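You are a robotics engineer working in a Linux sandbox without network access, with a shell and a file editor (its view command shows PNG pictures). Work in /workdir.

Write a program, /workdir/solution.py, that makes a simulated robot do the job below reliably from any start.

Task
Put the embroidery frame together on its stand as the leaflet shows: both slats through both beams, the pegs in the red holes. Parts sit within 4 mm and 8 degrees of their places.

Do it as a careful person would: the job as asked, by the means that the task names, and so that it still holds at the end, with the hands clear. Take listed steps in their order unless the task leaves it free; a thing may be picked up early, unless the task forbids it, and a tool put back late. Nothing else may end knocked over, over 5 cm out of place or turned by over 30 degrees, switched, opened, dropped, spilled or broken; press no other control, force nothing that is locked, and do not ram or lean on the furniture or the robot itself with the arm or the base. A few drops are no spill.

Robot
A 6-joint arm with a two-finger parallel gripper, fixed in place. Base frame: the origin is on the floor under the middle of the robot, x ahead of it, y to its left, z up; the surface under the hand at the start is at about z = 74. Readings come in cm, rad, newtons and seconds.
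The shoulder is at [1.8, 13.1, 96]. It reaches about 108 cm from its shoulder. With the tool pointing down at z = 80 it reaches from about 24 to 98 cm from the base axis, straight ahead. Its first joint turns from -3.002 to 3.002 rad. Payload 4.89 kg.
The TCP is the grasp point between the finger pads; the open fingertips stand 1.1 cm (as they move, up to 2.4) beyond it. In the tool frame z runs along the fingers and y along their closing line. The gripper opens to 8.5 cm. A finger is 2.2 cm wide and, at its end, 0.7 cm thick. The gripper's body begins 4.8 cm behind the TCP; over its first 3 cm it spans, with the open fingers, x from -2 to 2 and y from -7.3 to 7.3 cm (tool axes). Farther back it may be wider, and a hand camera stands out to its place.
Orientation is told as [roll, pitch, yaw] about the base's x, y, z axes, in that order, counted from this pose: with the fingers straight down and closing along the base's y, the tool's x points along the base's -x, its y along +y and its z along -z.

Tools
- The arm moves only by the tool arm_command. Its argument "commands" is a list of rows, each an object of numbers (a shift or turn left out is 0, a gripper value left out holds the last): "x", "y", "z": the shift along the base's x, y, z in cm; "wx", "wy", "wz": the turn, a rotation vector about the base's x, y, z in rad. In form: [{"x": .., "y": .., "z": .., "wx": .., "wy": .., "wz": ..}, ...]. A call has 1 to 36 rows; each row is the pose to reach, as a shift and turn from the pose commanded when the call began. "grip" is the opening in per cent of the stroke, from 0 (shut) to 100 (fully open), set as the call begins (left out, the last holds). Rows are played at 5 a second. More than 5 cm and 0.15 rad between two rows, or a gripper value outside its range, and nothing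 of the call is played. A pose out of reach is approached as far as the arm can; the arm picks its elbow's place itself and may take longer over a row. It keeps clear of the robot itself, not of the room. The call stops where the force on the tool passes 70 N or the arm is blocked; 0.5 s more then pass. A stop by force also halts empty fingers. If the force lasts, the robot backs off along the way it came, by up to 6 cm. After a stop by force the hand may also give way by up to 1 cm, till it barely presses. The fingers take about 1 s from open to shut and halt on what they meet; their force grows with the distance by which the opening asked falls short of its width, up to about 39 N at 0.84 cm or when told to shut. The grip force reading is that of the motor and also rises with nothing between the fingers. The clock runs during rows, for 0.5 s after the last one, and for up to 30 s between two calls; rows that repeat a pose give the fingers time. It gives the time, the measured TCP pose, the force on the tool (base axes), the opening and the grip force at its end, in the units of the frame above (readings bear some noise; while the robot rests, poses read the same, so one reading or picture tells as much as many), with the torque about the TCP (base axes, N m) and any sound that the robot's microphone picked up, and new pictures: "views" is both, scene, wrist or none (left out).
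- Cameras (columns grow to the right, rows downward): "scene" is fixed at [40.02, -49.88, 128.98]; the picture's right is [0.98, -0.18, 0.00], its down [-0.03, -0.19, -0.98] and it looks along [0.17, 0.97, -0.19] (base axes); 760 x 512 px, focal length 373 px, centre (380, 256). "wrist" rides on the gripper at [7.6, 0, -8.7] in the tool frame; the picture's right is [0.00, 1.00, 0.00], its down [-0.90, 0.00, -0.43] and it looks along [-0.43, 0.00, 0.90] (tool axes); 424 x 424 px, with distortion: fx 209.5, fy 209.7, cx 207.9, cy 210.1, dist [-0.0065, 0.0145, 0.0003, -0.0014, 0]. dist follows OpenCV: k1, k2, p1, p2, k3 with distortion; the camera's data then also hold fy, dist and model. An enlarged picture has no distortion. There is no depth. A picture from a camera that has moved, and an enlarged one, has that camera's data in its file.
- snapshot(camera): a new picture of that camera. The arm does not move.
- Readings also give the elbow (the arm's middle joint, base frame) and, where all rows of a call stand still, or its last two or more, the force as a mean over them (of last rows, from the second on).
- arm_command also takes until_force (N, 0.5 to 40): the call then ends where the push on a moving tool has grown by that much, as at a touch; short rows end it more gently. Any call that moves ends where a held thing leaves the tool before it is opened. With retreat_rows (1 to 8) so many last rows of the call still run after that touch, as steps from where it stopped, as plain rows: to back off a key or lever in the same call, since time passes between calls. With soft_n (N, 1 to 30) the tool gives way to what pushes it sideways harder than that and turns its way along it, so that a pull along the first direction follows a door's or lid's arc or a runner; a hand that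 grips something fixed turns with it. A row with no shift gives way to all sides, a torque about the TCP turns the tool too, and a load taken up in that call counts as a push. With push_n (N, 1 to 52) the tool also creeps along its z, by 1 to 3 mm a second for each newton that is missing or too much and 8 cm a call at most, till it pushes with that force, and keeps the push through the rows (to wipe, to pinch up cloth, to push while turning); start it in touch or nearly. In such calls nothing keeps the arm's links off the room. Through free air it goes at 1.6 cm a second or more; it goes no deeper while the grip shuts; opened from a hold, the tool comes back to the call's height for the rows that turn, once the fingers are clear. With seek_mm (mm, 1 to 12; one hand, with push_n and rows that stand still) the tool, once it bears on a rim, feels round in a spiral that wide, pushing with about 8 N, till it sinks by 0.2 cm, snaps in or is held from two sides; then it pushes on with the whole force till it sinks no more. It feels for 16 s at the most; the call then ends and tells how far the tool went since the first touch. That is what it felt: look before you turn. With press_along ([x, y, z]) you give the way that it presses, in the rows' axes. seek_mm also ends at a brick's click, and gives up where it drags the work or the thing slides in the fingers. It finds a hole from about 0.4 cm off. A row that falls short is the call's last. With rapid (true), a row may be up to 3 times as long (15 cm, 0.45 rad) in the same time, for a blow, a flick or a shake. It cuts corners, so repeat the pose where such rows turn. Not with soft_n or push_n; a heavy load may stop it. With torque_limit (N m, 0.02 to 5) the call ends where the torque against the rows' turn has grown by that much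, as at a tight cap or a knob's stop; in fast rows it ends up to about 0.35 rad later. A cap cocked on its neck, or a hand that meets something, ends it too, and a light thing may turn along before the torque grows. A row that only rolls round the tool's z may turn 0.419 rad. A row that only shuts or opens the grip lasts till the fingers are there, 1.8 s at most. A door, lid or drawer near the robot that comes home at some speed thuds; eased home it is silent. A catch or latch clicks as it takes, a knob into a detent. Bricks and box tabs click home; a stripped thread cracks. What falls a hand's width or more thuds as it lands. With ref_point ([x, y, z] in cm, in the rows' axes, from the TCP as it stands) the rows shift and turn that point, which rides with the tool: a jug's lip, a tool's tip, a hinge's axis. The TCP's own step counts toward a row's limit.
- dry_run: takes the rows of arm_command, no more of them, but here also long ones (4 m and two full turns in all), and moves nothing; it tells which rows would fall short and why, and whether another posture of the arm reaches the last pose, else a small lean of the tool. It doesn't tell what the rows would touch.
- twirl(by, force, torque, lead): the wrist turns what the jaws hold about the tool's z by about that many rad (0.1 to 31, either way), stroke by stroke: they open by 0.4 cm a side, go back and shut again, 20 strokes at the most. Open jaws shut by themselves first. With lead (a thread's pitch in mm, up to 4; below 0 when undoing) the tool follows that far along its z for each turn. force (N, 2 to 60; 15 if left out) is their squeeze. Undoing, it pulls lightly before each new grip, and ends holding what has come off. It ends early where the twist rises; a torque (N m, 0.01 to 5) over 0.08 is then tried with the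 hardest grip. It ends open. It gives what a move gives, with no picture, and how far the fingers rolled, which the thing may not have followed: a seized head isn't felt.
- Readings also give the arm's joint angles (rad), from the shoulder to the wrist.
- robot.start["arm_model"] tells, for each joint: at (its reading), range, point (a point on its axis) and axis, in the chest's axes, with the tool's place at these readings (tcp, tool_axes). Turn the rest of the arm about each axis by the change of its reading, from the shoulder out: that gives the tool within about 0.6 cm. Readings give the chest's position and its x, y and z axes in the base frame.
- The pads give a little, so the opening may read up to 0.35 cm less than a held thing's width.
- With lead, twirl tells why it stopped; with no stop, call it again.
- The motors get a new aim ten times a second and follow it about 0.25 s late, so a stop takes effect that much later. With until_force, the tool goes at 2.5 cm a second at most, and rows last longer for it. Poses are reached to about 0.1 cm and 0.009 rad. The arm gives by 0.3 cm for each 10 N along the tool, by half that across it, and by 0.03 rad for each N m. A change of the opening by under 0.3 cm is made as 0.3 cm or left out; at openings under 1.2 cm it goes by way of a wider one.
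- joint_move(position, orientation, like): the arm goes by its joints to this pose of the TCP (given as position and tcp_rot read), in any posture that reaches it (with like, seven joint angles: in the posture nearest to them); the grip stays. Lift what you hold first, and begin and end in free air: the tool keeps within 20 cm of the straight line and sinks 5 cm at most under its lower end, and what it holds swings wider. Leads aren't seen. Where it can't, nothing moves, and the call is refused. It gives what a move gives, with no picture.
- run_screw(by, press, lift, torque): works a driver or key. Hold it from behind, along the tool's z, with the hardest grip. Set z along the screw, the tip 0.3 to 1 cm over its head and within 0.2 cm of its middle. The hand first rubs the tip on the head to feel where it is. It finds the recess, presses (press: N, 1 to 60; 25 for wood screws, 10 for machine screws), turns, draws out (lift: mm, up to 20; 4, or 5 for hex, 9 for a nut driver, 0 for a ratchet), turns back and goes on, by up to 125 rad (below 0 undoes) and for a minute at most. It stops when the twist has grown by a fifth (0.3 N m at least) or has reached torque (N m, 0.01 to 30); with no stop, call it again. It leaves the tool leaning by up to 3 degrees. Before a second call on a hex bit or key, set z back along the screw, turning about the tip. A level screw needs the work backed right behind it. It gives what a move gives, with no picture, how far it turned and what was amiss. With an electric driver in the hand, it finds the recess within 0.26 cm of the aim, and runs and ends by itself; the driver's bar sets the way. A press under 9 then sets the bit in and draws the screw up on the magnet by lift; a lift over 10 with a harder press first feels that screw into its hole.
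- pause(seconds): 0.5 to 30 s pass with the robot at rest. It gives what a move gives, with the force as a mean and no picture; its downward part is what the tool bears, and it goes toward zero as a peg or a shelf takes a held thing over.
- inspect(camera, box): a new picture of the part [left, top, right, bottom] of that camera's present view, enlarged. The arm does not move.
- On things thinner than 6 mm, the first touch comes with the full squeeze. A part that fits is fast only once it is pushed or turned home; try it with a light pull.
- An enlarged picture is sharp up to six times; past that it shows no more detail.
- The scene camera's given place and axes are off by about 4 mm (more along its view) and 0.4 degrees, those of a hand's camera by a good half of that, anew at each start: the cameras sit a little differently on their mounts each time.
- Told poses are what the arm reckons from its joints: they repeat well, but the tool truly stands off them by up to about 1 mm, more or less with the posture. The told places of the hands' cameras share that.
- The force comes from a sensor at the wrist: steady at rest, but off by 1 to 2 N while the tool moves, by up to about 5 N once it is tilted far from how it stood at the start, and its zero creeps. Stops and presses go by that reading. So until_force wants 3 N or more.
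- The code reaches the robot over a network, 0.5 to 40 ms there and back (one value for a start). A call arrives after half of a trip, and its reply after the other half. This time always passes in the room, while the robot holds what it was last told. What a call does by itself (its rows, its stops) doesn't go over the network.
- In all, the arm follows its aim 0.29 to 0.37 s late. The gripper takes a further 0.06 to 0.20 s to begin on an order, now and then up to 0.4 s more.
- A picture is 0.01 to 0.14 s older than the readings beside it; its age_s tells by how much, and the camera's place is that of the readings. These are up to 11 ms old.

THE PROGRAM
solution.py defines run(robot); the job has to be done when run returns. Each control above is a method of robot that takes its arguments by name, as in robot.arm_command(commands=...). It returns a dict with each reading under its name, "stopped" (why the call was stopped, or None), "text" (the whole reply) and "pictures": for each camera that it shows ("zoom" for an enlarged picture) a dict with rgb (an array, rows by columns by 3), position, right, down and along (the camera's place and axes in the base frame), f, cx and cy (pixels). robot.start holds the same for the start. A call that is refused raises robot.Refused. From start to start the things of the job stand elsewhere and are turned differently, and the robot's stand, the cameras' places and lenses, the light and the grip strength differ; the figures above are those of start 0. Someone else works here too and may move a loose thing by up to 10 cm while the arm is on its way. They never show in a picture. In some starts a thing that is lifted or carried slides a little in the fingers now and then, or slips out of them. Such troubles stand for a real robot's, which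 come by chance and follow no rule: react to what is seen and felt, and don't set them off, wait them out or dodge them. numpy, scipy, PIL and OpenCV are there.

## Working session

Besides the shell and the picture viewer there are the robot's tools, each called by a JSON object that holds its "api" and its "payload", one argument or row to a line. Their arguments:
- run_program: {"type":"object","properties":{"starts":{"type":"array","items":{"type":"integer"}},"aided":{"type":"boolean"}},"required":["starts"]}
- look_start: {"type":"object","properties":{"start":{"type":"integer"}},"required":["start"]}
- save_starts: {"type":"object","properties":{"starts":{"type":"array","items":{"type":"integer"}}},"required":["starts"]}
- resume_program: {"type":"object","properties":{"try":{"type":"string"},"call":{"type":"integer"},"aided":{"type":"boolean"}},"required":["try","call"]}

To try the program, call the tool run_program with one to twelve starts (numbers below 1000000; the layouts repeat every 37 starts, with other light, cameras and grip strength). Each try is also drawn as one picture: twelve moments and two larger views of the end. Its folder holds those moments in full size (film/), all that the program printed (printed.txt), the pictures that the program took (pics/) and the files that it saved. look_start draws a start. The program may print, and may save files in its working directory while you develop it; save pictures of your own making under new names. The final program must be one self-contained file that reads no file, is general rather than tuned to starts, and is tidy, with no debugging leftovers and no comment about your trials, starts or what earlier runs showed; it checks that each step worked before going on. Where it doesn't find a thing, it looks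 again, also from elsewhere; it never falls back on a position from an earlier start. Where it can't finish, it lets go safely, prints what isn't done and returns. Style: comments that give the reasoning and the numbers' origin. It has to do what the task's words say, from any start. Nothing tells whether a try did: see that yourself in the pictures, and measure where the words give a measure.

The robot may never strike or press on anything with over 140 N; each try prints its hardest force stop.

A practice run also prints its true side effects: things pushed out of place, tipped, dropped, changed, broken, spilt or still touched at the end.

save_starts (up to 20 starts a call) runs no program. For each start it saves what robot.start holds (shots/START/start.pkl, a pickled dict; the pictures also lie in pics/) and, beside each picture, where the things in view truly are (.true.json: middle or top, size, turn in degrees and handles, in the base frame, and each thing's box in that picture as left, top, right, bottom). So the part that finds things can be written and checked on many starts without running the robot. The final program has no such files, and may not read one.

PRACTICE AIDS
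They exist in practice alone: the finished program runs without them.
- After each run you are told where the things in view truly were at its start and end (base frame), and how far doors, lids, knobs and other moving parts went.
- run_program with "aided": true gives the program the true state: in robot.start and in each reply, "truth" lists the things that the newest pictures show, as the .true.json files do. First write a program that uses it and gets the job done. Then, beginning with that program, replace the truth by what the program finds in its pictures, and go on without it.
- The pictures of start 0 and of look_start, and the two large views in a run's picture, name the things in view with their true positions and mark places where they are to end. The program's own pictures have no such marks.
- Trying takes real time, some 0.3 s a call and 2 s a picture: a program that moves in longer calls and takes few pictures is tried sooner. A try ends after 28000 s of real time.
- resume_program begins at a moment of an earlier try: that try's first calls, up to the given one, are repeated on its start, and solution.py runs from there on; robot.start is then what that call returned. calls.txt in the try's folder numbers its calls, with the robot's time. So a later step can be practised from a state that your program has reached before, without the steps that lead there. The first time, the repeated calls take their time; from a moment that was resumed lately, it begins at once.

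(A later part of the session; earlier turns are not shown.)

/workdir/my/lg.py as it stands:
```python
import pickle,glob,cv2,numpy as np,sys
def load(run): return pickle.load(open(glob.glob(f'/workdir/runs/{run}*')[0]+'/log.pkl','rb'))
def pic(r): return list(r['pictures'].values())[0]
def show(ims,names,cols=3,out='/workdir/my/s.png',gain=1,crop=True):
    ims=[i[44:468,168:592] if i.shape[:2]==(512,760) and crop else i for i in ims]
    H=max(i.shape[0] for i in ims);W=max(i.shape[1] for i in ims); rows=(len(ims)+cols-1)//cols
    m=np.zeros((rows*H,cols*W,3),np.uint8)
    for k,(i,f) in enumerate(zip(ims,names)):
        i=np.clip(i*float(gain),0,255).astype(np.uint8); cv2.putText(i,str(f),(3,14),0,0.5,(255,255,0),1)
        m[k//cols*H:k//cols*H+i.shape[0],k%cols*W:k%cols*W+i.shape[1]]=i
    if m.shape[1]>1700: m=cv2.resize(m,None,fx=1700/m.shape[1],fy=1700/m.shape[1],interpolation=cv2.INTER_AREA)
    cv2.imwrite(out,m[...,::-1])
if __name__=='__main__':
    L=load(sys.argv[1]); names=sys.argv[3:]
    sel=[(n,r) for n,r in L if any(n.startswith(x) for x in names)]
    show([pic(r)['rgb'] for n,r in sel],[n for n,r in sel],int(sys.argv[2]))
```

```bash
cd /workdir && cat src/35_finding.py; cat my/mk.sh my/dbg.py my/gremlin.py my/d.sh my/ed.py
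```

```text
# ----------------------------------------------------------------------------
# Finding things
# ----------------------------------------------------------------------------

# How far a pose may be off (shifts, then turns, in the thing's own axes).
RESTING = (1.0, 1.0, 1e-3, 1e-4, 1e-4, 0.2)     # it lies level on something known
STANDING = (1e-3, 1.0, 1.0, 1e-4, 1e-4, 1e-4)   # a peg on one of its ends
ANYHOW = (1.0, 1.0, 1.0, 0.05, 0.1, 0.2)
ROUGHLY = (1.5, 0.8, 0.4, 0.2, 0.1)             # reaches for a first guess
LIKELY, SURE = 0.45, 0.65                       # shares of an outline that match

# The table is mapped in cells of 1 cm, all round what the arm reaches.
MAP_HALF = 140
MAP_CELLS = np.stack(np.meshgrid(*[np.arange(-MAP_HALF, MAP_HALF + 1.0)] * 2, indexing="ij"), axis=2)


def from_above(views, z):
    """The map of what shows at the level z, each cell from the nearest view that has it."""
    points = np.dstack([MAP_CELLS, np.full(MAP_CELLS.shape[:2], z)])
    labels, nearest = np.full(points.shape[:2], HAND), np.full(points.shape[:2], np.inf)
    for view in views:
        seen, away = view.label_at(view.project(points)), np.linalg.norm(points - view.eye, axis=2)
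        better = (seen != HAND) & (away < nearest)
        labels[better], nearest[better] = seen[better], away[better]
    return labels


def best_rectangle(evidence, inner, outer):
    """The pose at which a rectangle is fullest of evidence and its rim emptiest; and the score.

    Evidence runs from -1 to 1, and so does the score.
    """
    best = (-np.inf, None)
    offsets = MAP_CELLS[MAP_HALF - 28:MAP_HALF + 29, MAP_HALF - 28:MAP_HALF + 29]
    symmetric = inner[1][0] == -inner[1][1]
    for yaw in np.radians(np.arange(0, 180 if symmetric else 360, 4)):
        own = offsets @ rot(yaw * UP)[:2, :2]
        inside, around = (np.all((own > np.array(box)[:, 0]) & (own < np.array(box)[:, 1]), axis=2)
                          for box in (inner, outer))
        rim = around & ~inside
        score = cv2.filter2D(evidence.astype(np.float32), -1, (inside / inside.sum() - rim / rim.sum()) / 2)
        cell = np.unravel_index(score.argmax(), score.shape)
        if score[cell] > best[0]:
            best = (score[cell], flat_pose((*MAP_CELLS[cell], TABLE_Z), yaw))
    return best


def find_fixtures(views):
    """The leaflet, stand, slat rest and peg block, as far as the views show them."""
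    found = []
    for shape, colour, level in ((LEAFLET, WHITE, 0), (STAND, BROWN, 2), (REST, BROWN, 1), (BLOCK, BROWN, 2)):
        labels = from_above(views, TABLE_Z + level)
        evidence = (labels == colour) * 1.0 - (labels == GREEN)
        if shape is LEAFLET:    # only its lower edge is at the table's level
            inner, outer = ((-20.6, 20.6), (0, 3)), ((-33, 33), (-2, 3))
        else:
            inner = shape.bounds.T[:2]
            outer = inner + (-2, 2)
            evidence += 0.5 * (labels == WOOD) * (shape is not BLOCK)     # parts may lie on it
        cells = np.c_[MAP_CELLS[evidence > 0], np.full((evidence > 0).sum(), TABLE_Z + level)]
        explained = [np.isfinite(thing.entry(view.eye, cells)) for thing in found for view in views]
        evidence[evidence > 0] *= ~np.any(explained, axis=0)
        score, place = best_rectangle(evidence, inner, outer)
        if score > 0.5:
            found.append(Thing(shape, place))
            fit(found[-1:], views, RESTING, ROUGHLY)
    return found


def blobs(view, colour, known):
    """The patches of a colour, but for those on known things (the leaflet has red and blue too)."""
    count, index, stats, _ = cv2.connectedComponentsWithStats((view.labels == colour).astype(np.uint8))
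    for k in np.flatnonzero(stats[1:, cv2.CC_STAT_AREA] >= 8) + 1:
        blob = np.argwhere(index == k)[:, ::-1]
        ground = view.on_plane(blob[::1 + len(blob) // 50], TABLE_Z)
        explained = [np.isfinite(thing.entry(view.eye, ground)) for thing in known
                     if thing.shape is LEAFLET or colour == thing.shape.patches[-1].colour]
        if np.mean(np.any(explained, axis=0)) < 0.8:
            yield blob


def footprint(view, blob, z):
    """Middle, bearing, length and width of a blob, if it lies at the level z."""
    middle, sides, angle = cv2.minAreaRect(view.on_plane(blob, z)[:, :2].astype(np.float32))
    return np.array([*middle, z]), np.radians(angle + 90 * (sides[1] > sides[0])), max(sides), min(sides)


def ends_of(blob):
    """The two ends of a long blob's middle line."""
    middle, sides, angle = cv2.minAreaRect(blob.astype(np.float32))
    half = max(sides) / 2 * heading(np.radians(angle + 90 * (sides[1] > sides[0])))[:2]
    return np.array([middle - half, middle + half])


def ground_under(points, known):
    """The height of whatever is topmost at each of these points."""
    sky = points.mean(0) + 1e4 * UP
    points = points * (1, 1, 0) + TABLE_Z * UP
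    return sky[2] + (TABLE_Z - sky[2]) * np.min([np.ones(len(points))] + [t.entry(sky, points) for t in known], axis=0)


def level_pose(view, uv, floor, shape):
    """The pose of a bar whose top is centred on the line between two pixels, lying level on a floor."""
    a, b = view.on_plane(uv, TABLE_Z + floor + 2 * shape.bounds[1, 2])
    return flat_pose((a + b) / 2 - shape.bounds[1, 2] * UP, bearing(b - a))


def leaning_poses(view, uv, shape, known, on_top=True, end=0):
    """The same for a bar that lies across other things, with its middle as low as they let it.

    The pixels may be on its middle line instead, and may show only the piece at one end (-1 or 1).
    """
    length, half_width, half_height = shape.bounds[1]
    x, tilts, places = np.linspace(-length, length, 41), np.linspace(-0.7, 0.7, 281)[:, None], []
    for floors in ((0, 0), (3, 3), (7, 7), (2, 7), (7, 2)):     # first guesses for the two pixels
        levels = TABLE_Z + half_height + np.array(floors)
        for _ in range(3):
            a, b = view.on_plane(uv, levels + half_height * on_top)
            along = heading(bearing(b - a))
            middle = (a + b) / 2 - end * (length - np.linalg.norm(b - a) / 2) * along
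            ground = np.max([ground_under(middle + np.outer(x, along) + k * half_width * np.cross(UP, along), known)
                             for k in (-0.6, 0.6)], axis=0)
            heights = (np.interp(x * np.cos(tilts), x, ground) - x * np.sin(tilts)).max(1) + half_height
            k = np.argmin(heights + 0.01 * np.abs(tilts[:, 0]))
            levels = heights[k] + np.tan(tilts[k]) * ((np.array([a, b]) - middle) @ along)
        place = flat_pose((*middle[:2], heights[k]), bearing(along)) @ pose(rotation=rot(-tilts[k] * EY))
        if all(distance(place, other) > 0.5 for other in places):
            places.append(place)
    return [(place, RESTING) for place in places if abs(place[2, 0]) < 0.003] + [(place, ANYHOW) for place in places]


def beam_guesses(view, known):
    """A beam is known by its blue strip, 12 by 2 cm."""
    for blob in blobs(view, BLUE, known):
        _, _, length, width = footprint(view, blob, TABLE_Z + 3.1)
        if 8 < length < 18 and length > 3 * width:
            yield BEAM, ([(level_pose(view, ends_of(blob), floor, BEAM), RESTING) for floor in (0, CRADLE_FLOOR)]
                         + leaning_poses(view, ends_of(blob), BEAM, known))


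def is_ring(view, blob):
    """A slat's red ring has wood on two opposite sides."""
    middle, _, length, _ = footprint(view, blob, TABLE_Z + 2.7)
    wood = view.label_at(view.project(middle + circle(1.7, 24))) == WOOD
    return length < 3.0 and (wood[:12] & wood[12:]).sum() >= 2


def slat_guesses(view, known):
    """A slat is known by two red rings with wood between them."""
    rings = [blob.mean(0) for blob in blobs(view, RED, known) if is_ring(view, blob)]
    for pair in itertools.combinations(rings, 2):
        a, b = view.on_plane(pair, TABLE_Z + 2.7)
        between = view.label_at(np.linspace(*pair, 30)[3:-3])
        if 8 < np.linalg.norm(a - b) < 18 and (between == WOOD).mean() > 0.6:
            floors = (REST.bounds[1, 2], BEAM_TOP, 0, SLOT_FLOOR)
            yield SLAT, ([(level_pose(view, pair, floor, SLAT), RESTING) for floor in floors]
                         + leaning_poses(view, pair, SLAT, known))


def upright(position):
    """The pose of a peg that stands pin down."""
    return pose(position, np.c_[-UP, EY, EX])


def peg_guesses(view, known):
    """Any other red blob of about its size may be a peg, lying either way or standing in the block."""
    for blob in blobs(view, RED, known):
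        if is_ring(view, blob):
            continue
        sight = np.linspace(*view.on_plane([blob.mean(0)] * 2, np.array([TABLE_Z, TABLE_Z + 5])), 10)
        supports = [thing.shape for thing in known
                    if thing.shape in (STAND, REST, BLOCK) and thing.gap_to(sight).min() < 0.5]
        guesses = []
        for floor in {0} | {shape.boxes[0, 2, 1] for shape in supports}:
            middle, yaw, length, _ = footprint(view, blob, TABLE_Z + floor + PEG_RADIUS)
            if 1.2 < length < 7:
                # The shoulder is 0.7 cm from the middle of the whole peg, whose thin pin may not show.
                ahead = np.clip(PEG_HEAD - length / 2, 0.7, 1.5)
                guesses += [(flat_pose(middle + ahead * heading(way), way), RESTING) for way in (yaw, yaw + np.pi)]
                if floor and BLOCK in supports:
                    middle = footprint(view, blob, TABLE_Z + floor + PEG_HEAD / 2)[0]
                    guesses.append((upright(middle - PEG_HEAD / 2 * UP), STANDING))
        yield PEG, guesses


def lies_soundly(part, known):
    """Whether a part is borne by the table or by known things, and is not sunk into them."""
    underside = part.spine() - part.shape.bounds[1, 2] * UP
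    gaps = np.min([underside[:, 2] - TABLE_Z] + [thing.gap_to(underside) for thing in known], axis=0)
    return gaps.min() < 0.6 and (gaps < -0.35).mean() < 0.3


def best_of(view, shape, guesses):
    """The guess that fits best, with its slack and its share of matching outline."""
    best = None
    for place, slack in guesses:
        part = Thing(shape, place, slack)
        part.share = fit([part], [view], slack, ROUGHLY[shape is PEG:])
        # A free pose fits a little better than a resting one even where the part does rest.
        part.share -= 0.08 * (slack is ANYHOW) + 0.2 * (shape is not PEG and not lies_soundly(part, view.things))
        part.sharpness = view.f / np.linalg.norm(part.position - view.eye)
        if best is None or part.share > best.share:
            best = part
        if best.share > 0.9 and shape is not PEG:
            break
    return best


def find_parts(view, known, least=LIKELY):
    """The beams, slats and pegs that a view shows beside the known things."""
    found = []
    for guesser in (beam_guesses, slat_guesses, peg_guesses):
        view.things = known + found
        for shape, guesses in guesser(view, view.things):
            part = best_of(view, shape, guesses)
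            if part and part.share > (least if shape is PEG else LIKELY):
                found.append(part)
    view.things = known + found
    return found


def find_peg_anyhow(peg, views):
    """For a peg that does not lie as guessed: the height at which all views show red, then its direction."""
    uv = views[0].project(apply(peg.pose, -PEG_HEAD / 2 * EX))
    sight = views[0].on_plane([uv] * 50, TABLE_Z + np.linspace(0.3, 9, 50))
    red = sum(view.label_at(view.project(sight)) == RED for view in views)
    head, best = sight[red == red.max()].mean(0), (peg.share, peg.pose, peg.slack)
    for yaw, dip in itertools.product(np.arange(8) * np.pi / 4, (0, 0.7, -0.7, 1.4, -1.4)):
        peg.pose = pose(head, rot(yaw * UP) @ rot(dip * EY)) @ pose(PEG_HEAD / 2 * EX)
        share = fit([peg], views, (1.0, 1.0, 1.0, 1e-4, 0.5, 0.5), ROUGHLY[1:]) - 0.05
        if share > best[0]:
            best = (share, peg.pose, ANYHOW)
    peg.share, peg.pose, peg.slack = best


def blue_on_side(views, beam, side):
    """How much of the strip shows on one side of a toppled beam."""
    line = apply(beam.pose, np.linspace((-5, side * BEAM_HALF[1], 0), (5, side * BEAM_HALF[1], 0), 20))
    return max((view.label_at(view.project(line)) == BLUE).mean() for view in views
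               if side * apply(inverse(beam.pose), view.eye)[1] > 0 or view is views[0])


def find_by_wood(view, known, kinds):
    """Bars of these kinds that show neither strip nor rings, found as long patches of stray wood."""
    stray = np.isin(view.labels, (WOOD, BLUE, RED)).astype(np.uint8)
    for thing in known:
        for patch, _, uv in outlines(view, thing):
            if patch.colour != BROWN:
                corner_pixels = np.clip(uv, -2e4, 2e4).astype(np.int32)
                cv2.fillConvexPoly(stray, corner_pixels, 0)
                cv2.polylines(stray, [corner_pixels], True, 0, 5)
    # Where brown borders on green, a thin line of mixed pixels has the hue of wood.
    count, index, stats, _ = cv2.connectedComponentsWithStats(cv2.morphologyEx(stray, cv2.MORPH_OPEN, np.ones((3, 3))))
    view.things, found = known, []
    for k in np.flatnonzero(stats[1:, cv2.CC_STAT_AREA] >= 50) + 1:
        blob = np.argwhere(index == k)[:, ::-1]
        _, _, length, width = footprint(view, blob, TABLE_Z + 2)
        if 11 < length < 40 and length > 2.5 * width:
            ends = (0,) if length > 31 else (-1, 1)
            parts = [best_of(view, shape, [guess for end in ends for guess in
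                                           leaning_poses(view, ends_of(blob), shape, known, False, end)])
                     for shape in (TOPPLED_BEAM, SLAT_ON_EDGE, SLAT) if RIGHTED.get(shape, shape) in kinds]
            found += [part for part in [max(parts, key=lambda part: part.share)] if part.share > LIKELY]
    return found


#!/bin/bash
# mk.sh [final | extra.py]
cd /workdir
if [ "$1" = final ]; then cat src/[0-9]*.py > solution.py; else cat src/[0-9]*.py my/dbg.py ${1:+my/$1} > solution.py; fi
python -m py_compile solution.py && rm -rf __pycache__; wc -l solution.py


# ---- development only ----
import pickle as _pk, time as _tm
_LOG = []
def desc(T): return '%s y%.2f t%s' % (np.round(T[:3, 3], 2), np.degrees(bearing(T[:3, 0])), np.round(np.degrees(np.arcsin(np.clip(T[2, :2],-1,1))), 2))
def d6(T): return '%s %s' % (np.round(T[:3, 3], 2), np.round(np.degrees(rotvec(T)), 2))
np.set_printoptions(suppress=True)
import sys as _sys, builtins as _bi
_F = open('dbg.txt', 'w', buffering=1)
def dp(*a): _bi.print(*a, file=_F)
def print(*a):
    dp('>>>>', *a); _bi.print('#%d' % _R[0].n, *a)
    e = _sys.exc_info()[1]
    if e is not None and not isinstance(e, Trouble):
        import traceback; _bi.print(traceback.format_exc()[-700:])
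_R = []
def _where(k=2):
    f = _sys._getframe(k); n = []
    while f and len(n) < 4:
        if f.f_code.co_name not in ('follow', 'feel', 'set_gap', '_take', '_pic', '_gfollow', '_gclose', '<listcomp>', '<genexpr>'): n.append(f.f_code.co_name)
        f = f.f_back
    return '<'.join(n[:3])
class _Robot:
    def __init__(s, r): s.r = r; s.start = r.start; s.Refused = r.Refused; s.n = 0; s.last = r.start; _R[:] = [s]
    def __getattr__(s, name):
        def call(**kw):
            s.n += 1; rep = getattr(s.r, name)(**kw)
            if name == 'inspect':
                s.pic = (s.n, rep['pictures']['zoom'], rep.get('truth'))
            elif 'position' in rep:
                s.last = rep
                extra = [l for l in rep['text'].split('\n') if ':' in l and l.split(':')[0] not in ('clock','position','tcp_rot','contact_force','torque','finger_gap','finger_force','joint angles','elbow','joints allow a turn about the tool\'s z of','chest position','chest axes') or ':' not in l]
                dp(' #%d t%.0f %s r%d %s gap %.2f F%s %s' % (s.n, rep['clock'], _where(), len(kw.get('commands', [])), rep['position'], rep['finger_gap'], rep['contact_force'], ' '.join(extra).replace('the force on the tool changed by as much as was asked; the commanded pose now lies on the row\'s line, as far along as the tool got','TOUCH')[:200]))
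            return rep
        return call
_picture = Arm.picture
def _pic(self, things, target=None, radius=None):
    v = _picture(self, things, target, radius); n, p, truth = self.robot.pic
    v.rec = dict(n=n, where=_where(), picture={k: p[k] for k in ('rgb', 'f', 'cx', 'cy')}, truth=truth, carrier=self.pose, gap=self.gap, seat=self.lens.seat, balance=self.lens.balance,
                 things=[(t.shape.name, t.pose.copy()) for t in things], fits=[])
    _LOG.append(v.rec); dp(' #%d picture %s' % (n, v.rec['where'])); return v
Arm.picture = _pic
_fit = fit
def fit(things, views, slack, *a, **k):
    before = [t.pose for t in things]; q = _fit(things, views, slack, *a, **k)
    for t, b in zip(things, before):
        views[-1].rec['fits'].append((t.shape.name, b, t.pose.copy(), q, _where()))
        if _where().split('<')[0] not in ('best_of','weed'): dp('    fit %s %s q%.2f %s moved %s' % (_where().split('<')[0], t.shape.name, q, desc(t.pose), d6(inverse(b) @ t.pose)))
    return q
_Jtake = Job.take
def _take(self, part, plan):
    t = plan.hold.tool
    dp('== take %s at %s cost %.1f along %.1f fingers %s gap %.1f goal %s' % (part.shape.name, desc(plan.frame), plan.cost, plan.hold.along, np.round(t[:3, 2], 2), plan.gap, desc(plan.goal)))
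    _Jtake(self, part, plan); dp('   in hand off', d6(t @ self.arm.in_hand))
Job.take = _take
_Jg = Job.gauge
def gauge(self):
    v = _Jg(self); return v
_note = Bench.note_parts
def _np(self, view, *a):
    f = _note(self, view, *a)
    for t in f: view.rec['fits'].append((t.shape.name, t.pose, t.pose.copy(), t.share, 'found'))
    dp('    found', '; '.join('%s %s q%.2f' % (t.shape.name, desc(t.pose), t.share) for t in f), '| loose', ''.join(t.shape.name[0] for t in self.loose)); return f
Bench.note_parts = _np
_cal = Job.calibrate
def calibrate(self):
    _cal(self); dp('== seat', np.round((inverse(CAMERA) @ self.arm.lens.seat)[:3, 3], 2), np.round(rotvec(inverse(CAMERA) @ self.arm.lens.seat), 4))
Job.calibrate = calibrate
MAX_TROUBLES = 6
_run = run
def run(robot):
    try: _run(_Robot(robot))
    finally: _pk.dump(_LOG, open('log.pkl', 'wb'))

# ---- development only: extra drops at random moments ----
_rng = np.random.default_rng()
_G = dict(rows=None, left=5)
_P = {BEAM: 0.5, SLAT: 0.5, PEG: 0.25}
_close_on = Job.close_on
def _gclose(self, part, hold):
    _close_on(self, part, hold)
    _G['rows'] = int(_rng.uniform(12, 95)) if _G['left'] and _rng.random() < _P.get(part.shape, 0) else None
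Job.close_on = _gclose
_follow = Arm.follow
def _gfollow(self, poses, gap=None, **options):
    if self.held and _G['rows'] is not None:
        if len(poses) > _G['rows'] >= 0:
            k, _G['rows'] = _G['rows'], None
            _G['left'] -= 1
            _follow(self, poses[:k + 1], gap, **options)
            self.dropped, self.held = self.held, None
            dp('== GREMLIN drops', self.dropped.shape.name, desc(self.dropped.pose))
            op = self.opening
            _follow(self, [self.aim], min(self.gap + 2.0, 8.5)); _follow(self, [self.aim], 0); self.opening = op
            raise Trouble('the %s was dropped on purpose' % self.dropped.shape.name)
        _G['rows'] = max(_G['rows'] - len(poses) - 4, 0)
    return _follow(self, poses, gap, **options)
Arm.follow = _gfollow
MAX_TROUBLES = 12
#!/bin/bash
# d.sh RUN from to : condensed debug log
f=$(ls -d /workdir/runs/$1*|head -1)/dbg.txt
awk -v a=$2 -v b=$3 '/^ #[0-9]+ /{n=substr($1,2)+0} n>=a&&n<=b' $f | grep -v "${4:-found\|picture\|find_fix\|survey}" | sed 's/<carry_on.*<run//; s/<carry_on//; s/<fill//; s/ gap / g/; s/mean force.*//; s/  */ /g; s/\[ /[/g; s/-0\.\([] ]\)/0\1/g; s/ 0\.\([] ]\)/ 0\1/g; s/stopped in //' | cut -c1-${5:-190}
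def sub(path, old, new, count=1):
    import glob
    path = glob.glob('/workdir/src/%s*' % path)[0] if len(path) == 2 else path
    s = open(path).read()
    assert s.count(old) >= 1, (path, old[:70])
    open(path, 'w').write(s.replace(old, new, count))
def between(path, a, b, new):
    import glob
    path = glob.glob('/workdir/src/%s*' % path)[0]
    s = open(path).read(); i = s.index(a); j = s.index(b, i) if b else len(s)
    open(path, 'w').write(s[:i] + new + s[j:])
```

```bash
cd /workdir && cat my/pegs.py | head -40; ls runs | sed 's/_start.*//' | uniq -c | tr '\n' ' '; cd my && python pegs.py 01 020 021 022 2>&1 | tail -40
```

```text
import sys,glob,re,numpy as np
for f in sorted(sum((glob.glob(f'/workdir/runs/{r}*/dbg.txt') for r in sys.argv[1:]),[])):
    out=[]
    for blk in open(f).read().split('== take ')[1:]:
        if not blk.startswith('peg') or 'bring<set_peg' not in blk: continue
        fx=float(re.search(r'fingers \[ *(\S+)',blk)[1]); al=re.search(r'along (\S+)',blk)[1]
        n=blk.count('fit pin_to_hole'); head=len(re.findall(r't\d+ set_peg<advance r1[0-9]',blk))
        out.append('%.0f%s:%d%s'%(np.degrees(np.arcsin(fx)),'' if al=='-2.0' else 'r',n,'h'*head))
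    print(f.split('/')[-2],' '.join(out))
      1 002       1 004       1 005       1 006       1 007       1 008       1 009       1 010       2 011       1 012       1 013       4 014       1 015       1 016       1 017       1 018      12 019      12 020      12 021      12 022      12 023 019_start3 50:0 43:0 50:0 43:0
019_start34 50:0 43:0 43:1 43:1
019_start36 43:0 43:0 36:0 43:8 50:0
019_start7 50:0 50:0 50:0 50:0
020_start10 50:0 50:0 50:0 50:0
020_start11 50:0 43:0 50:0 50:0
020_start12 50:0 50:0 50:0 50:0
020_start14 50:0 50:0 50:0 50:0
020_start15 
020_start17 50:0 43:0 50:0 50:0
020_start18 50:0 50:0 50:0 43:1
020_start2 
020_start4 43:0 50:0 50:0 43:0
020_start5 50:0 50:0 50:0 43:0
020_start7 50:0 50:0 50:0 50:0
020_start9 50:0 43:0 43:1 50:0
021_start15 50:0 43:1 43:0 36:0
021_start19 50:0 50:0 43:0 50:0
021_start2 
021_start21 50:0 50:0 43:0
021_start23 50:0 43:0 50:0 50:0
021_start24 50:0 43:0 50:0 50:0
021_start25 50:0 50:0 50:0 43:0
021_start26 50:0 43:0 50:0 43:0
021_start30 50:0 50:0 50:0 43:1
021_start31 50:0 50:0 43:0 36:0
021_start32 50:0 50:0 50:0 50:0
021_start33 43:0 43:0 50:0 50:0
022_start2 50:0 36:0 43:0 43:0
022_start21 50:0 36:0 50:0 50:0
022_start35 50:0 50:0 43:0 50:0
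022_start39 50:0 43:0 43:0 50:8 50:0
022_start40 50:0 50:0 43:0 43:0
022_start41 43:0 50:0 50:1 50:0
022_start42 50:0 50:0 50:0 43:0
022_start44 50:0 50:0 43:0 50:0
022_start45 50:0 43:0 50:0 43:0
022_start58 50:0 50:0 36:0 50:0
022_start76 50:0 36:0 43:0 50:0
022_start95 50:0 50:0 43:0 43:0
```

```bash
cd /workdir && grep -c . runs/023_start55/dbg.txt; grep -n "GREMLIN\|>>>>" runs/023_start55/dbg.txt | cut -c1-150; cat my/t14.py my/dev.py | head -120
```

```text
1274
144:== GREMLIN drops slat [66.52 14.43 85.46] y-129.40 t[ 0.06 -0.17]
147:>>>> Looking again, for the slat was dropped on purpose.
209:== GREMLIN drops slat [69.57 24.32 79.55] y137.40 t[ 0.2  -0.07]
212:>>>> Looking again, for the slat was dropped on purpose.
303:== GREMLIN drops slat [61.52 16.44 85.4 ] y-135.59 t[ 0.13 -0.23]
306:>>>> Looking again, for the slat was dropped on purpose.
372:== GREMLIN drops slat [67.32 26.31 79.6 ] y137.20 t[ 0.15 -0.02]
375:>>>> Looking again, for the slat was dropped on purpose.
522:== GREMLIN drops slat [67.04 26.64 77.45] y137.22 t[ 8.37 -0.34]
525:>>>> Looking again, for the slat was dropped on purpose.
629:>>>> Looking again, for the slat does not go into its slot.
827:>>>> Looking again, for no slat is to be had.
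916:>>>> Looking again, for no slat is to be had.
1005:>>>> Looking again, for no slat is to be had.
1096:>>>> Looking again, for no slat is to be had.
1184:>>>> Looking again, for no slat is to be had.
1273:>>>> Looking again, for no slat is to be had.
1274:>>>> Not done; still to be fitted: slat, peg, peg, peg, peg.
# offline: shove / fetch plans for awkward cases
import sys; sys.argv=sys.argv[:1]+['-1']
exec(open('t4.py').read().split('for s in map')[0])
def hd2(b,p):
    gap,s,e=p; st=inverse(b.stand.pose)
    return 'shove gap%.0f z%s from %s by %s'%(gap,np.round(st[:3,:3]@s[:3,2],1),np.round(apply(st,s[:3,3]),1),np.round(st[:3,:3]@(e-s)[:3,3],1))
def case(b,part,place,name):
    t0=time.time(); goals=goal_frames(place[0],b.goal(place),place[2])
    p=plan_fitting(b,part,goals); f=None if p else plan_fetching(b,part,goals); s=None if p or f else plan_shoving(b,part)
    print(name,'fit '+hd(p) if p else 'fetch '+hd(f)+' w%.1f'%f.hold.width if f else hd2(b,s) if s else 'NOTHING','%.0fs'%(time.time()-t0),flush=True)
b=bench_of(2); B=[p for p in b.loose if p.shape is BEAM]
B[0].pose=flat_pose((44.6,69.5,75.55),D(45)); B[1].pose=flat_pose((43.4,74.5,75.55),D(44))
case(b,B[0],PLACES[0],'beams'); case(b,B[1],PLACES[0],'beams')
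b=bench_of(11)
if b.stand.axis@(b.stand.position-SHOULDER)<0: b.stand.pose=reversed_ends(b.stand.pose)
b.loose=[]
for pl in PLACES[:7]: b.fitted[pl]=Thing(pl[0],b.goal(pl))
peg=Thing(PEG,pose()); b.loose=[peg]
for x,y,z,a in ((0,0,2,0),(0,0,2,90),(8.1,0,2,90),(-8.1,1,2,90),(8.1,0,2,0),(6,2,2,45),(0,8.45,2,0),(0,-8.45,2,0),(0,8.45,2,90),(0,6.3,2,0),(0,10.6,2,0),(12,0,2,90),(12,5.1,2,0),(10.4,8.4,2,90),(0,12.25,0,0),(8.1,13,0,0),(8.1,13.5,0,90),(15.55,0,0,90),(4,5,2,30)):
    peg.pose=b.stand.pose@flat_pose((x,y,z+0.7),D(a))@pose(0.7*EX); case(b,peg,PLACES[7],str((x,y,a)))
import sys,glob,pickle; sys.path.insert(0,'/workdir/my')
from lg import show
def lib(upto='99'):
    return ''.join(open(f).read() for f in sorted(glob.glob('/workdir/src/[0-9]*.py')) if f.split('/')[-1][:2]<=upto)
exec(compile(lib(),'lib','exec'))
np.set_printoptions(suppress=True,linewidth=200)
SH={s.name:s for s in (BEAM,SLAT,PEG,STAND,BLOCK,REST,LEAFLET,*RIGHTED)}
def folder(run): return sorted(glob.glob(f'/workdir/runs/{run}' if '_' in run else f'/workdir/runs/{run}*'))[0]
def load(run): return pickle.load(open(folder(run)+'/log.pkl','rb'))
def things_of(r): return [Thing(SH[n],p) for n,p in r['things'] if n in SH]
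def mkview(r,lens=None,things=None):
    if lens is None: lens=Lens(r['seat']); lens.balance=r['balance']
    v=View(r['picture'],lens,r['carrier'],r['gap'],things_of(r) if things is None else things); v.rec=r; return v
PAL=np.array([[90,90,90],[0,140,0],[240,200,100],[110,60,20],[255,0,0],[0,0,255],[255,255,255],[0,0,0]],np.uint8)
def draw(v,things,reach=0.1,lab=False):
    im=PAL[v.labels].copy() if lab else np.clip(v.rgb*1.3,0,255).astype(np.uint8)
    if not lab: im[v.labels==HAND]=im[v.labels==HAND]//2+np.array([30,0,40],np.uint8)
    for t in things:
        s=outline_samples(v,t)
        if not s or not len(s[0]): continue
        own,at,n,r,c=s; sc=v.f/np.linalg.norm(t.position-v.camera[:3,3]); off=find_edges(v,at,n,c,max(1.5,reach*sc))
        for a,o in zip(at,off): cv2.circle(im,(int(a[0]*16),int(a[1]*16)),12,(255,0,255) if np.isnan(o) else (0,255,255) if abs(o)<max(1.2,.06*sc) else (255,255,0),-1,cv2.LINE_AA,4)
    return im
def desc(T): return '%s y%.2f t%s' % (np.round(T[:3, 3], 2), np.degrees(bearing(T[:3, 0])), np.round(np.degrees(np.arcsin(np.clip(T[2, :2],-1,1))), 2))
def d6(T): return '%s %s' % (np.round(T[:3, 3], 2), np.round(np.degrees(rotvec(T)), 2))
```

```bash
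cd /workdir && sed -n 375,640p runs/023_start55/dbg.txt | grep -v "found\|picture\|find_fix\|survey" | sed 's/<carry_on.*<run//; s/<carry_on//; s/ gap / g/; s/mean force.*//; s/  */ /g; s/\[ /[/g; s/stopped in //' | cut -c1-170 | tail -125
```

```text
 #238 t521 travel<look<scan r15 [80.64, 21.01, 93.25] g8.53 F[0.4, 0.0, -0.8] 
 fit look_closely slat q0.00 [80.55 17.93 74.4 ] y-16.09 t[-0. -0.] moved [0. 0. 0.] [-0. -0. 0.]
 #240 t524 travel<look<look_closely r9 [77.35, 9.45, 91.26] g8.53 F[1.4, 1.4, 1.2] 
 #242 t528 travel<look<look_closely r15 [80.01, 30.79, 88.55] g8.53 F[0.6, -1.8, -0.7] 
 fit look_closely slat q0.00 [80.55 17.93 74.4 ] y-16.09 t[-0. -0.] moved [0. 0. 0.] [-0. -0. -0.]
 #244 t533 travel<look<scan r20 [69.87, 24.56, 93.27] g8.53 F[-1.3, -0.2, -1.4] 
 fit look_closely slat q0.00 [66.95 23.57 74.4 ] y48.16 t[0. -0.] moved [-0. 0.11 0. ] [-0. -0. 3.23]
 #246 t536 travel<look<look_closely r9 [74.9, 15.51, 89.81] g8.53 F[-2.8, -0.3, 0.1] 
 #248 t540 travel<look<look_closely r17 [61.11, 32.46, 90.22] g8.53 F[1.6, -0.4, -0.4] 
 fit look_closely slat q0.00 [66.71 23.79 74.4 ] y44.90 t[0. -0.] moved [-0. 0.32 0. ] [-0. -0. -3.26]
 #250 t544 travel<look<scan r17 [66.35, 26.89, 93.24] g8.53 F[-0.1, -0.3, 0.6] 
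 fit look_closely slat q0.00 [66.63 23.88 74.4 ] y46.08 t[0. -0.] moved [0. 0.12 0. ] [-0. -0. 1.18]
 #252 t548 travel<look<look_closely r10 [74.84, 18.66, 90.82] g8.53 F[-1.8, 0.6, -1.6] 
 #254 t552 travel<look<look_closely r18 [58.41, 34.51, 87.97] g8.53 F[3.6, -1.7, 1.6] 
 fit look_closely slat q0.00 [66.37 24.13 74.4 ] y40.55 t[0. -0.] moved [-0. 0.36 0. ] [0. -0. -5.52]
 #256 t557 travel<look<scan r22 [66.19, 36.58, 92.16] g8.53 F[-2.2, -1.2, -0.6] 
 #258 t560 travel<look<scan r12 [56.94, 49.7, 97.96] g8.53 F[-0.3, 0.3, -1.4] 
 #260 t564 travel<look<scan r11 [47.44, 60.06, 92.15] g8.53 F[1.7, -1.4, -0.2] 
 #262 t568 travel<look<scan r16 [47.63, 38.35, 94.07] g8.53 F[2.2, 0.9, 2.2] 
 #264 t570 travel<look<scan r10 [58.07, 25.67, 95.87] g8.53 F[-1.5, -0.1, -1.2] 
 #266 t573 travel<look<scan r7 [76.51, 34.83, 95.97] g8.53 F[-1.1, -0.5, -0.7] 
 #268 t576 travel<look<scan r9 [63.28, 9.16, 95.82] g8.53 F[-1.4, -0.3, -1.7] 
 #270 t578 travel<look<scan r7 [83.68, 12.42, 95.97] g8.53 F[-0.9, -0.5, -1.1] 
 #272 t582 travel<look<scan r14 [48.17, 39.94, 95.84] g8.53 F[-0.9, -0.2, -1.2] 
 #274 t584 travel<look<scan r7 [63.0, 54.11, 95.98] g8.53 F[-0.2, -0.6, -0.3] 
 #276 t587 travel<look<scan r9 [34.41, 50.58, 95.81] g8.53 F[0.1, -1.2, -0.8] 
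 #278 t593 travel<look<scan r26 [83.86, -11.19, 96.01] g8.53 F[-1.2, 0.6, -0.1] 
 #280 t599 travel<look<scan r25 [44.52, 68.58, 96.03] g8.53 F[0.1, -0.6, 0.0] 
 #282 t601 travel<look<scan r9 [18.24, 56.71, 95.89] g8.53 F[0.4, 0.1, -0.6] 
 #284 t604 travel<look<scan r7 [22.52, 76.86, 95.94] g8.53 F[-0.3, -0.8, -0.6] 
 #286 t606 travel<look<scan r8 [-0.55, 74.02, 95.36] g8.53 F[1.0, -0.1, 0.7] 
 #288 t615 travel<look<scan r24 [65.51, 28.36, 89.55] g8.53 F[-2.2, 0.4, -0.9] 
 #290 t620 travel<look<scan r4 [70.12, 27.59, 96.27] g8.53 F[-2.0, -0.7, -1.5] 
 fit look_closely slat q0.98 [67.29 26.34 77.52] y-42.72 t[-10.58 -0.87] moved [-0.02 -0.02 0.1 ] [0.2 0.68 -0.09]
 #292 t622 travel<look<look_closely r9 [61.97, 18.7, 94.29] g8.53 F[1.8, -0.4, 2.4] 
 #294 t626 travel<look<look_closely r11 [67.93, 31.94, 95.72] g8.53 F[-0.6, -0.7, -1.6] 
 fit look_closely slat q0.98 [67.3 26.34 77.55] y-42.69 t[-9.46 0.24] moved [-0. 0.01 0.03] [1.12 -1.12 0.02]
== take slat at [67.3 26.34 77.55] y137.31 t[9.46 -0.24] cost 3.8 along -12.4 fingers [-0.17 0. -0.98] g4.2 goal [50.62 41.72 79.55] y137.17 t[0. 0.]
 #296 t633 travel<take<advance r16 [76.35, 17.88, 85.58] g8.53 F[1.1, 0.6, 1.0] 
 fit measure slat q0.98 [67.32 26.32 77.55] y137.23 t[9.46 -0.23] moved [-0.03 0. 0. ] [0. -0. -0.08]
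 #298 t638 take<advance r17 [76.38, 17.85, 77.8] g4.28 F[0.9, 0.6, 0.9] 
 fit measure slat q0.95 [67.36 26.36 77.55] y137.20 t[9.46 -0.22] moved [0. -0.05 -0. ] [-0. -0. -0.03]
 #300 t639 close_on<take<advance r2 [76.38, 17.86, 77.8] g2.58 F[0.7, 0.2, 1.0] 
 in hand off [-0. -0.1 -0.07] [-0.05 0.31 -0.03]
 #301 t640 bring<enter_slot<thread_slat r31 [76.26, 17.98, 77.91] g2.58 F[0.3, 0.5, 0.6] row 3: TOUCH
 #302 t642 bring<enter_slot<thread_slat r6 [76.06, 18.15, 77.94] g2.58 F[1.1, 0.1, 0.3] row 3: TOUCH
== GREMLIN drops slat [67.04 26.64 77.45] y137.22 t[8.37 -0.34]
 #303 t643 bring<enter_slot<thread_slat r2 [76.08, 18.14, 77.94] g4.59 F[0.6, 0.0, 0.3] 
 #304 t645 bring<enter_slot<thread_slat r2 [76.08, 18.14, 77.94] g2.58 F[0.7, -0.4, 0.8] 
>>>> Looking again, for the slat was dropped on purpose.
 #305 t646 let_go r2 [76.08, 18.14, 77.94] g4.22 F[1.1, -0.4, 0.3] 
 #306 t650 rise<let_go r17 [76.09, 18.16, 85.59] g4.22 F[1.2, -0.2, 0.5] 
 #319 t672 travel<look<check_frame r16 [58.17, 50.33, 102.85] g8.53 F[-0.6, -1.6, -1.4] 
 fit check_frame stand q0.86 [55.75 48.1 74. ] y45.78 t[-0. 0.] moved [-0.2 0.1 -0. ] [0. 0. 0.07]
 #321 t676 travel<look<check_frame r16 [65.18, 47.92, 101.33] g8.53 F[-1.1, -1.1, -1.3] 
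 fit check_frame stand q0.87 [55.76 48.07 74. ] y45.71 t[-0. 0.] moved [-0.01 -0.02 -0. ] [0. -0. -0.07]
 fit review beam q0.90 [61.87 42.09 79.54] y45.97 t[0.1 -0.01] moved [-0.02 -0.1 -0.01] [-0.02 -0.1 0.27]
 fit review beam q0.88 [61.87 42.1 79.55] y45.97 t[-0. 0.] moved [-0.01 -0.1 -0. ] [0. -0. 0.26]
 fit review beam q0.88 [49.65 53.86 79.54] y45.81 t[0.11 -0.71] moved [-0.12 -0.04 -0.01] [-0.71 -0.11 0.1 ]
 fit review beam q0.88 [49.65 53.87 79.55] y45.84 t[-0. 0.] moved [-0.12 -0.03 0. ] [-0. -0. 0.14]
 fit review slat q0.08 [50.64 40.86 79.36] y138.86 t[4.21 -0.05] moved [-1.28 0.58 -0.19] [0.05 -4.21 2.77]
 fit review slat q0.00 [61.4 53.8 79.55] y136.09 t[-0. 0.] moved [0. 0. 0.] [-0. 0. -0.]
 #323 t682 travel<look<scan r17 [69.36, 27.08, 97.1] g8.53 F[-1.5, 0.2, -0.8] 
 fit look_closely slat q0.97 [66.97 26.56 77.43] y-42.69 t[-10.25 0.42] moved [0.01 -0.01 -0.13] [0.14 -0.74 -0.06]
 #325 t685 travel<look<look_closely r9 [61.64, 18.96, 94.15] g8.53 F[2.1, 0.2, 1.7] 
 #327 t688 travel<look<look_closely r11 [67.65, 32.09, 95.69] g8.53 F[-2.0, -1.5, -0.9] 
 fit look_closely slat q0.98 [66.98 26.55 77.47] y-42.63 t[-9.26 0.72] moved [0. 0. 0.04] [0.29 -0.99 0.07]
== take slat at [66.98 26.55 77.47] y137.37 t[9.26 -0.72] cost 4.0 along -12.4 fingers [-0.17 0. -0.98] g4.2 goal [50.12 42.16 79.55] y136.09 t[0. 0.]
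 #329 t694 travel<take<advance r16 [76.08, 18.09, 85.66] g8.53 F[1.1, 0.2, 0.8] 
 fit measure slat q1.00 [67.02 26.5 77.45] y137.31 t[9.26 -0.71] moved [-0.07 0.01 -0. ] [0. -0. -0.06]
 #331 t698 take<advance r17 [76.12, 18.01, 77.71] g4.25 F[1.3, -0.3, 0.6] 
 fit measure slat q0.99 [67.05 26.51 77.45] y137.31 t[9.26 -0.71] moved [-0.01 -0.03 -0. ] [-0. -0. -0.]
 #333 t699 close_on<take<advance r2 [76.12, 18.01, 77.72] g2.58 F[1.4, -0.2, 1.0] 
 in hand off [0.07 -0.05 0.12] [-0. -0.47 0.1 ]
 #334 t701 bring<enter_slot<thread_slat r31 [75.73, 18.38, 77.96] g2.58 F[0.1, -0.4, 0.4] row 4: TOUCH
 #335 t702 bring<enter_slot<thread_slat r30 [75.42, 18.62, 78.03] g2.58 F[0.1, 0.4, 0.4] row 3: TOUCH
 #336 t703 bring<enter_slot<thread_slat r36 [75.26, 18.8, 78.06] g2.58 F[0.3, 0.4, 0.3] row 4: TOUCH
 fit measure slat q0.97 [66.2 27.21 77.6 ] y137.33 t[8.74 -0.11] moved [-0.04 0.06 0.16] [0.43 -1.08 0.05]
 #338 t704 enter_slot<thread_slat<advance r27 [75.2, 18.84, 78.08] g2.58 F[0.2, 0.8, 0.1] row 3: TOUCH
 #339 t706 enter_slot<thread_slat<advance r27 [74.99, 19.05, 78.03] g2.58 F[0.3, 0.1, -0.7] row 3: TOUCH
 #340 t707 bring<enter_slot<thread_slat r28 [74.68, 19.37, 78.17] g2.58 F[0.7, -0.8, -0.1] row 4: TOUCH
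 #341 t708 bring<enter_slot<thread_slat r27 [74.28, 19.69, 78.35] g2.58 F[0.2, 0.2, 1.6] row 4: TOUCH
 #342 t710 bring<enter_slot<thread_slat r36 [74.05, 19.87, 78.42] g2.58 F[1.0, -1.8, 0.7] row 4: TOUCH
 fit measure slat q1.00 [64.94 28.12 77.75] y138.01 t[7.8 0.06] moved [-0.02 0.12 0.2 ] [0.12 -0.95 0.58]
 #344 t711 enter_slot<thread_slat<advance r24 [74.01, 19.91, 78.43] g2.58 F[-0.2, 0.3, 0.0] row 3: TOUCH
 #345 t712 enter_slot<thread_slat<advance r24 [73.73, 20.2, 78.39] g2.65 F[-0.2, 0.4, 0.6] row 3: TOUCH
 #346 t713 bring<enter_slot<thread_slat r25 [73.38, 20.46, 78.51] g2.65 F[-0.4, -0.1, 0.6] row 4: TOUCH
 #347 t714 bring<enter_slot<thread_slat r24 [73.21, 20.7, 78.65] g2.65 F[-1.8, 0.2, 0.3] row 3: TOUCH
 #348 t716 bring<enter_slot<thread_slat r36 [73.04, 20.79, 78.78] g2.65 F[-0.5, -0.7, 0.4] row 4: TOUCH
 fit measure slat q1.00 [63.95 28.94 77.93] y138.22 t[6.97 -0.13] moved [-0.02 0.12 0.31] [-0.39 -1.46 0.55]
 #350 t717 enter_slot<thread_slat<advance r22 [72.91, 20.88, 78.68] g2.65 F[0.7, -1.4, 1.1] row 3: TOUCH
 #351 t718 enter_slot<thread_slat<advance r21 [72.55, 21.2, 78.67] g2.65 F[-1.2, 0.7, -0.1] row 4: TOUCH
 #352 t719 bring<enter_slot<thread_slat r22 [72.26, 21.51, 78.94] g2.65 F[-1.9, 1.5, 0.2] row 4: TOUCH
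 #353 t720 bring<enter_slot<thread_slat r21 [71.99, 21.78, 78.99] g2.65 F[-2.7, 1.9, 0.5] row 3: TOUCH
 #354 t722 bring<enter_slot<thread_slat r36 [71.87, 21.83, 79.08] g2.65 F[0.1, -0.9, -0.2] row 4: TOUCH
 fit measure slat q1.00 [62.85 29.92 78.06] y138.24 t[6.18 -0.51] moved [-0.03 0.04 0.29] [-0.19 -1.33 0.19]
 #356 t723 enter_slot<thread_slat<advance r19 [71.62, 21.99, 78.99] g2.65 F[-1.9, 2.1, 0.5] row 3: TOUCH
 #357 t724 enter_slot<thread_slat<advance r18 [71.48, 22.2, 78.94] g2.65 F[-2.3, 1.2, 0.4] row 3: TOUCH
 #358 t726 bring<enter_slot<thread_slat r19 [71.32, 22.39, 79.28] g2.65 F[-0.3, -0.3, 1.3] row 4: TOUCH
 #359 t727 bring<enter_slot<thread_slat r19 [70.89, 22.78, 79.35] g2.69 F[-0.4, -1.1, 0.6] row 4: TOUCH
 #360 t728 bring<enter_slot<thread_slat r36 [70.68, 22.88, 79.36] g2.69 F[-0.1, -1.5, 0.7] row 5: TOUCH
 fit measure slat q1.00 [61.74 30.89 78.19] y138.17 t[5.46 -0.85] moved [-0.04 0.19 0.33] [-0.84 -1.57 0.86]
 #362 t730 enter_slot<thread_slat<advance r16 [70.4, 23.09, 79.33] g2.69 F[-2.4, 0.2, 0.5] row 3: TOUCH
 #363 t731 enter_slot<thread_slat<advance r15 [70.25, 23.25, 79.39] g2.69 F[-0.3, -1.1, -0.1] row 4: TOUCH
 #364 t732 bring<enter_slot<thread_slat r16 [69.84, 23.63, 79.59] g2.69 F[-0.9, -0.7, 0.5] row 4: TOUCH
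 #365 t733 bring<enter_slot<thread_slat r15 [69.67, 23.86, 79.69] g2.72 F[-0.7, -0.9, -0.1] row 4: TOUCH
 #366 t735 bring<enter_slot<thread_slat r36 [69.32, 24.08, 79.77] g2.72 F[-1.5, 0.3, 0.5] row 5: TOUCH
 fit measure slat q0.99 [60.46 32.04 78.49] y138.00 t[4.9 -1.43] moved [-0.05 0.23 0.25] [-0.73 -1.11 1.07]
 #368 t736 enter_slot<thread_slat<advance r12 [69.24, 24.21, 79.74] g2.69 F[-0.2, -1.8, 0.3] row 3: TOUCH
 #369 t738 enter_slot<thread_slat<advance r12 [68.16, 25.14, 79.64] g2.69 F[-3.1, 0.1, -0.4] row 5: TOUCH
 #370 t739 bring<enter_slot<thread_slat r11 [67.88, 25.46, 80.09] g2.69 F[-3.0, 1.0, 0.1] row 4: TOUCH
 #371 t740 bring<enter_slot<thread_slat r10 [67.66, 25.64, 80.2] g2.72 F[-1.8, -0.2, 0.3] row 3: TOUCH
 #372 t742 bring<enter_slot<thread_slat r28 [67.51, 25.74, 80.26] g2.72 F[0.2, -1.7, 0.4] row 4: TOUCH
 fit measure slat q1.00 [58.87 33.67 78.75] y137.26 t[3.74 -1.48] moved [-0.07 0.03 0.48] [-0.96 -2.29 0.14]
 #374 t743 enter_slot<thread_slat<advance r8 [67.41, 25.83, 80.19] g2.72 F[-1.3, -0.9, 0.4] row 3: TOUCH
 #375 t744 enter_slot<thread_slat<advance r8 [67.18, 26.03, 80.29] g2.72 F[-3.5, 1.0, 0.5] row 3: TOUCH
>>>> Looking again, for the slat does not go into its slot.
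 #376 t750 bring<let_go r30 [77.68, 16.51, 79.39] g2.65 F[1.4, 1.1, -0.3] 
 #377 t755 rise<let_go r17 [77.65, 16.5, 87.37] g2.65 F[2.1, -0.3, -0.1] 
 #378 t763 travel<lay_by<let_go r36 [47.57, 56.05, 87.25] g2.58 F[0.3, -0.3, 0.5] 
 #379 t765 bring<lay_by<let_go r7 [47.58, 56.08, 84.61] g2.58 F[0.0, 0.0, 2.4] 
 #380 t768 bring<lay_by<let_go r11 [47.56, 56.08, 83.54] g2.58 F[-0.4, 0.5, 3.0] 
 #381 t769 release<lay_by<let_go r2 [47.56, 56.05, 83.44] g3.60 F[0.3, 1.2, 0.9] 
 #382 t770 let_go r2 [47.56, 56.05, 83.44] g3.60 F[0.2, 0.8, 0.9] 
 #383 t772 rise<let_go r7 [47.57, 56.03, 86.04] g3.60 F[0.2, 0.2, 0.1] 
```

```bash
cd /workdir && grep -H "slipped" runs/0{19,20,21,22,23}*/dbg.txt | sed 's/runs.//; s/.dbg.txt:>>>> Looking again, for the//; s/slipped.*//' | tr '\n' ';'; echo; cat my/t4.py
```

```text
019_start2 slat ;019_start27 peg ;019_start27 peg ;019_start27 peg ;019_start29 slat ;019_start29 peg ;019_start3 beam ;019_start3 beam ;019_start3 beam ;019_start36 peg ;019_start7 beam ;020_start10 peg ;020_start15 slat ;020_start18 peg ;020_start2 beam ;020_start4 peg ;020_start5 beam ;020_start5 peg ;020_start7 peg ;020_start7 slat ;021_start26 beam ;021_start30 peg ;021_start30 peg ;021_start30 peg ;021_start33 peg ;021_start33 peg ;021_start33 peg ;021_start33 peg ;022_start2 peg ;022_start44 peg ;022_start44 peg ;022_start44 slat ;022_start58 peg ;022_start95 peg ;023_start47 slat ;023_start50 slat ;023_start53 slat ;023_start54 slat ;023_start54 slat ;023_start54 peg ;
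from dev import *
import os,time; os.chdir('/workdir')
from lay import L
D=np.radians
def bench_of(s):
    b=Bench(); th=L[s][1]; sl=[]
    for t in th:
        c=np.array(t['centre'],float); y=D(t['yaw']); n=t['name']
        if n=='frame stand': b.fixtures.append(Thing(STAND,flat_pose((*c[:2],74),y+np.pi/2)))
        if n=='peg block': b.fixtures.append(Thing(BLOCK,flat_pose((*c[:2],74),y+np.pi/2)))
        if n=='frame beam': b.loose.append(Thing(BEAM,flat_pose((*c[:2],75.55),y+np.pi/2)))
        if n=='frame slat': b.loose.append(Thing(SLAT,flat_pose(c,y))); sl.append((c,y))
        if n=='frame peg':
            b.loose.append(Thing(PEG,flat_pose(c+0.7*heading(y+np.pi/2),y+np.pi/2) if t['tilt']>45 else upright(c-0.7*UP)))
    c=(sl[0][0]+sl[1][0])/2; b.fixtures.append(Thing(REST,flat_pose((*c[:2],74),sl[0][1])))
    st=b.stand; x=st.axis*np.sign(st.axis@(st.position-SHOULDER)); 
    own=MAP_CELLS-st.position[:2]; u=own@x[:2]; v=own@np.cross(UP,x)[:2]
    b.green=((u>-18)&(u<40)&(abs(v)<62)).astype(np.uint8); b.table=ConvexHull(MAP_CELLS[b.green>0]); b.fence=ConvexHull(np.vstack([MAP_CELLS[b.green>0],(SHOULDER+circle(50))[:,:2]]))
    return b
def hd(p):
    t=p.hold.tool; return 'c%.1f a%.0f z%s g%.1f'%(p.cost,p.hold.along,np.round(t[:3,2],1),p.gap)
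for s in map(int,sys.argv[1:]) if sys.argv[1:] else range(37):
    b=bench_of(s); out=[]; t0=time.time()
    for place in PLACES:
        shape,end,side=place; goal=b.goal(place); goals=goal_frames(shape,goal,side)
        c=[p for p in b.loose if p.shape is shape]
        if not c: out.append('none'); continue
        pl=[plan_fitting(b,p,goals) for p in c]; k=int(np.argmin([p.cost if p else 1e9 for p in pl])); part=c[k]; p=pl[k]
        lim=least_cost(b,part,goals)+DETOUR
        if cost_of(p)>lim:
            f=plan_fetching(b,part,goals,lim-1)
            out.append(shape.name[0].upper()+' FETCH '+(hd(f) if f else 'IMPOSSIBLE r%.0f'%np.hypot(*(part.position-SHOULDER)[:2])))
        else: out.append(shape.name[0]+('%.1f'%p.cost if p.cost<2.5 else '['+hd(p)+']'))
        b.loose.remove(part); part.pose=goal; b.fitted[place]=part
    print(s,'%.0fs'%(time.time()-t0),' | '.join(out),flush=True)
```

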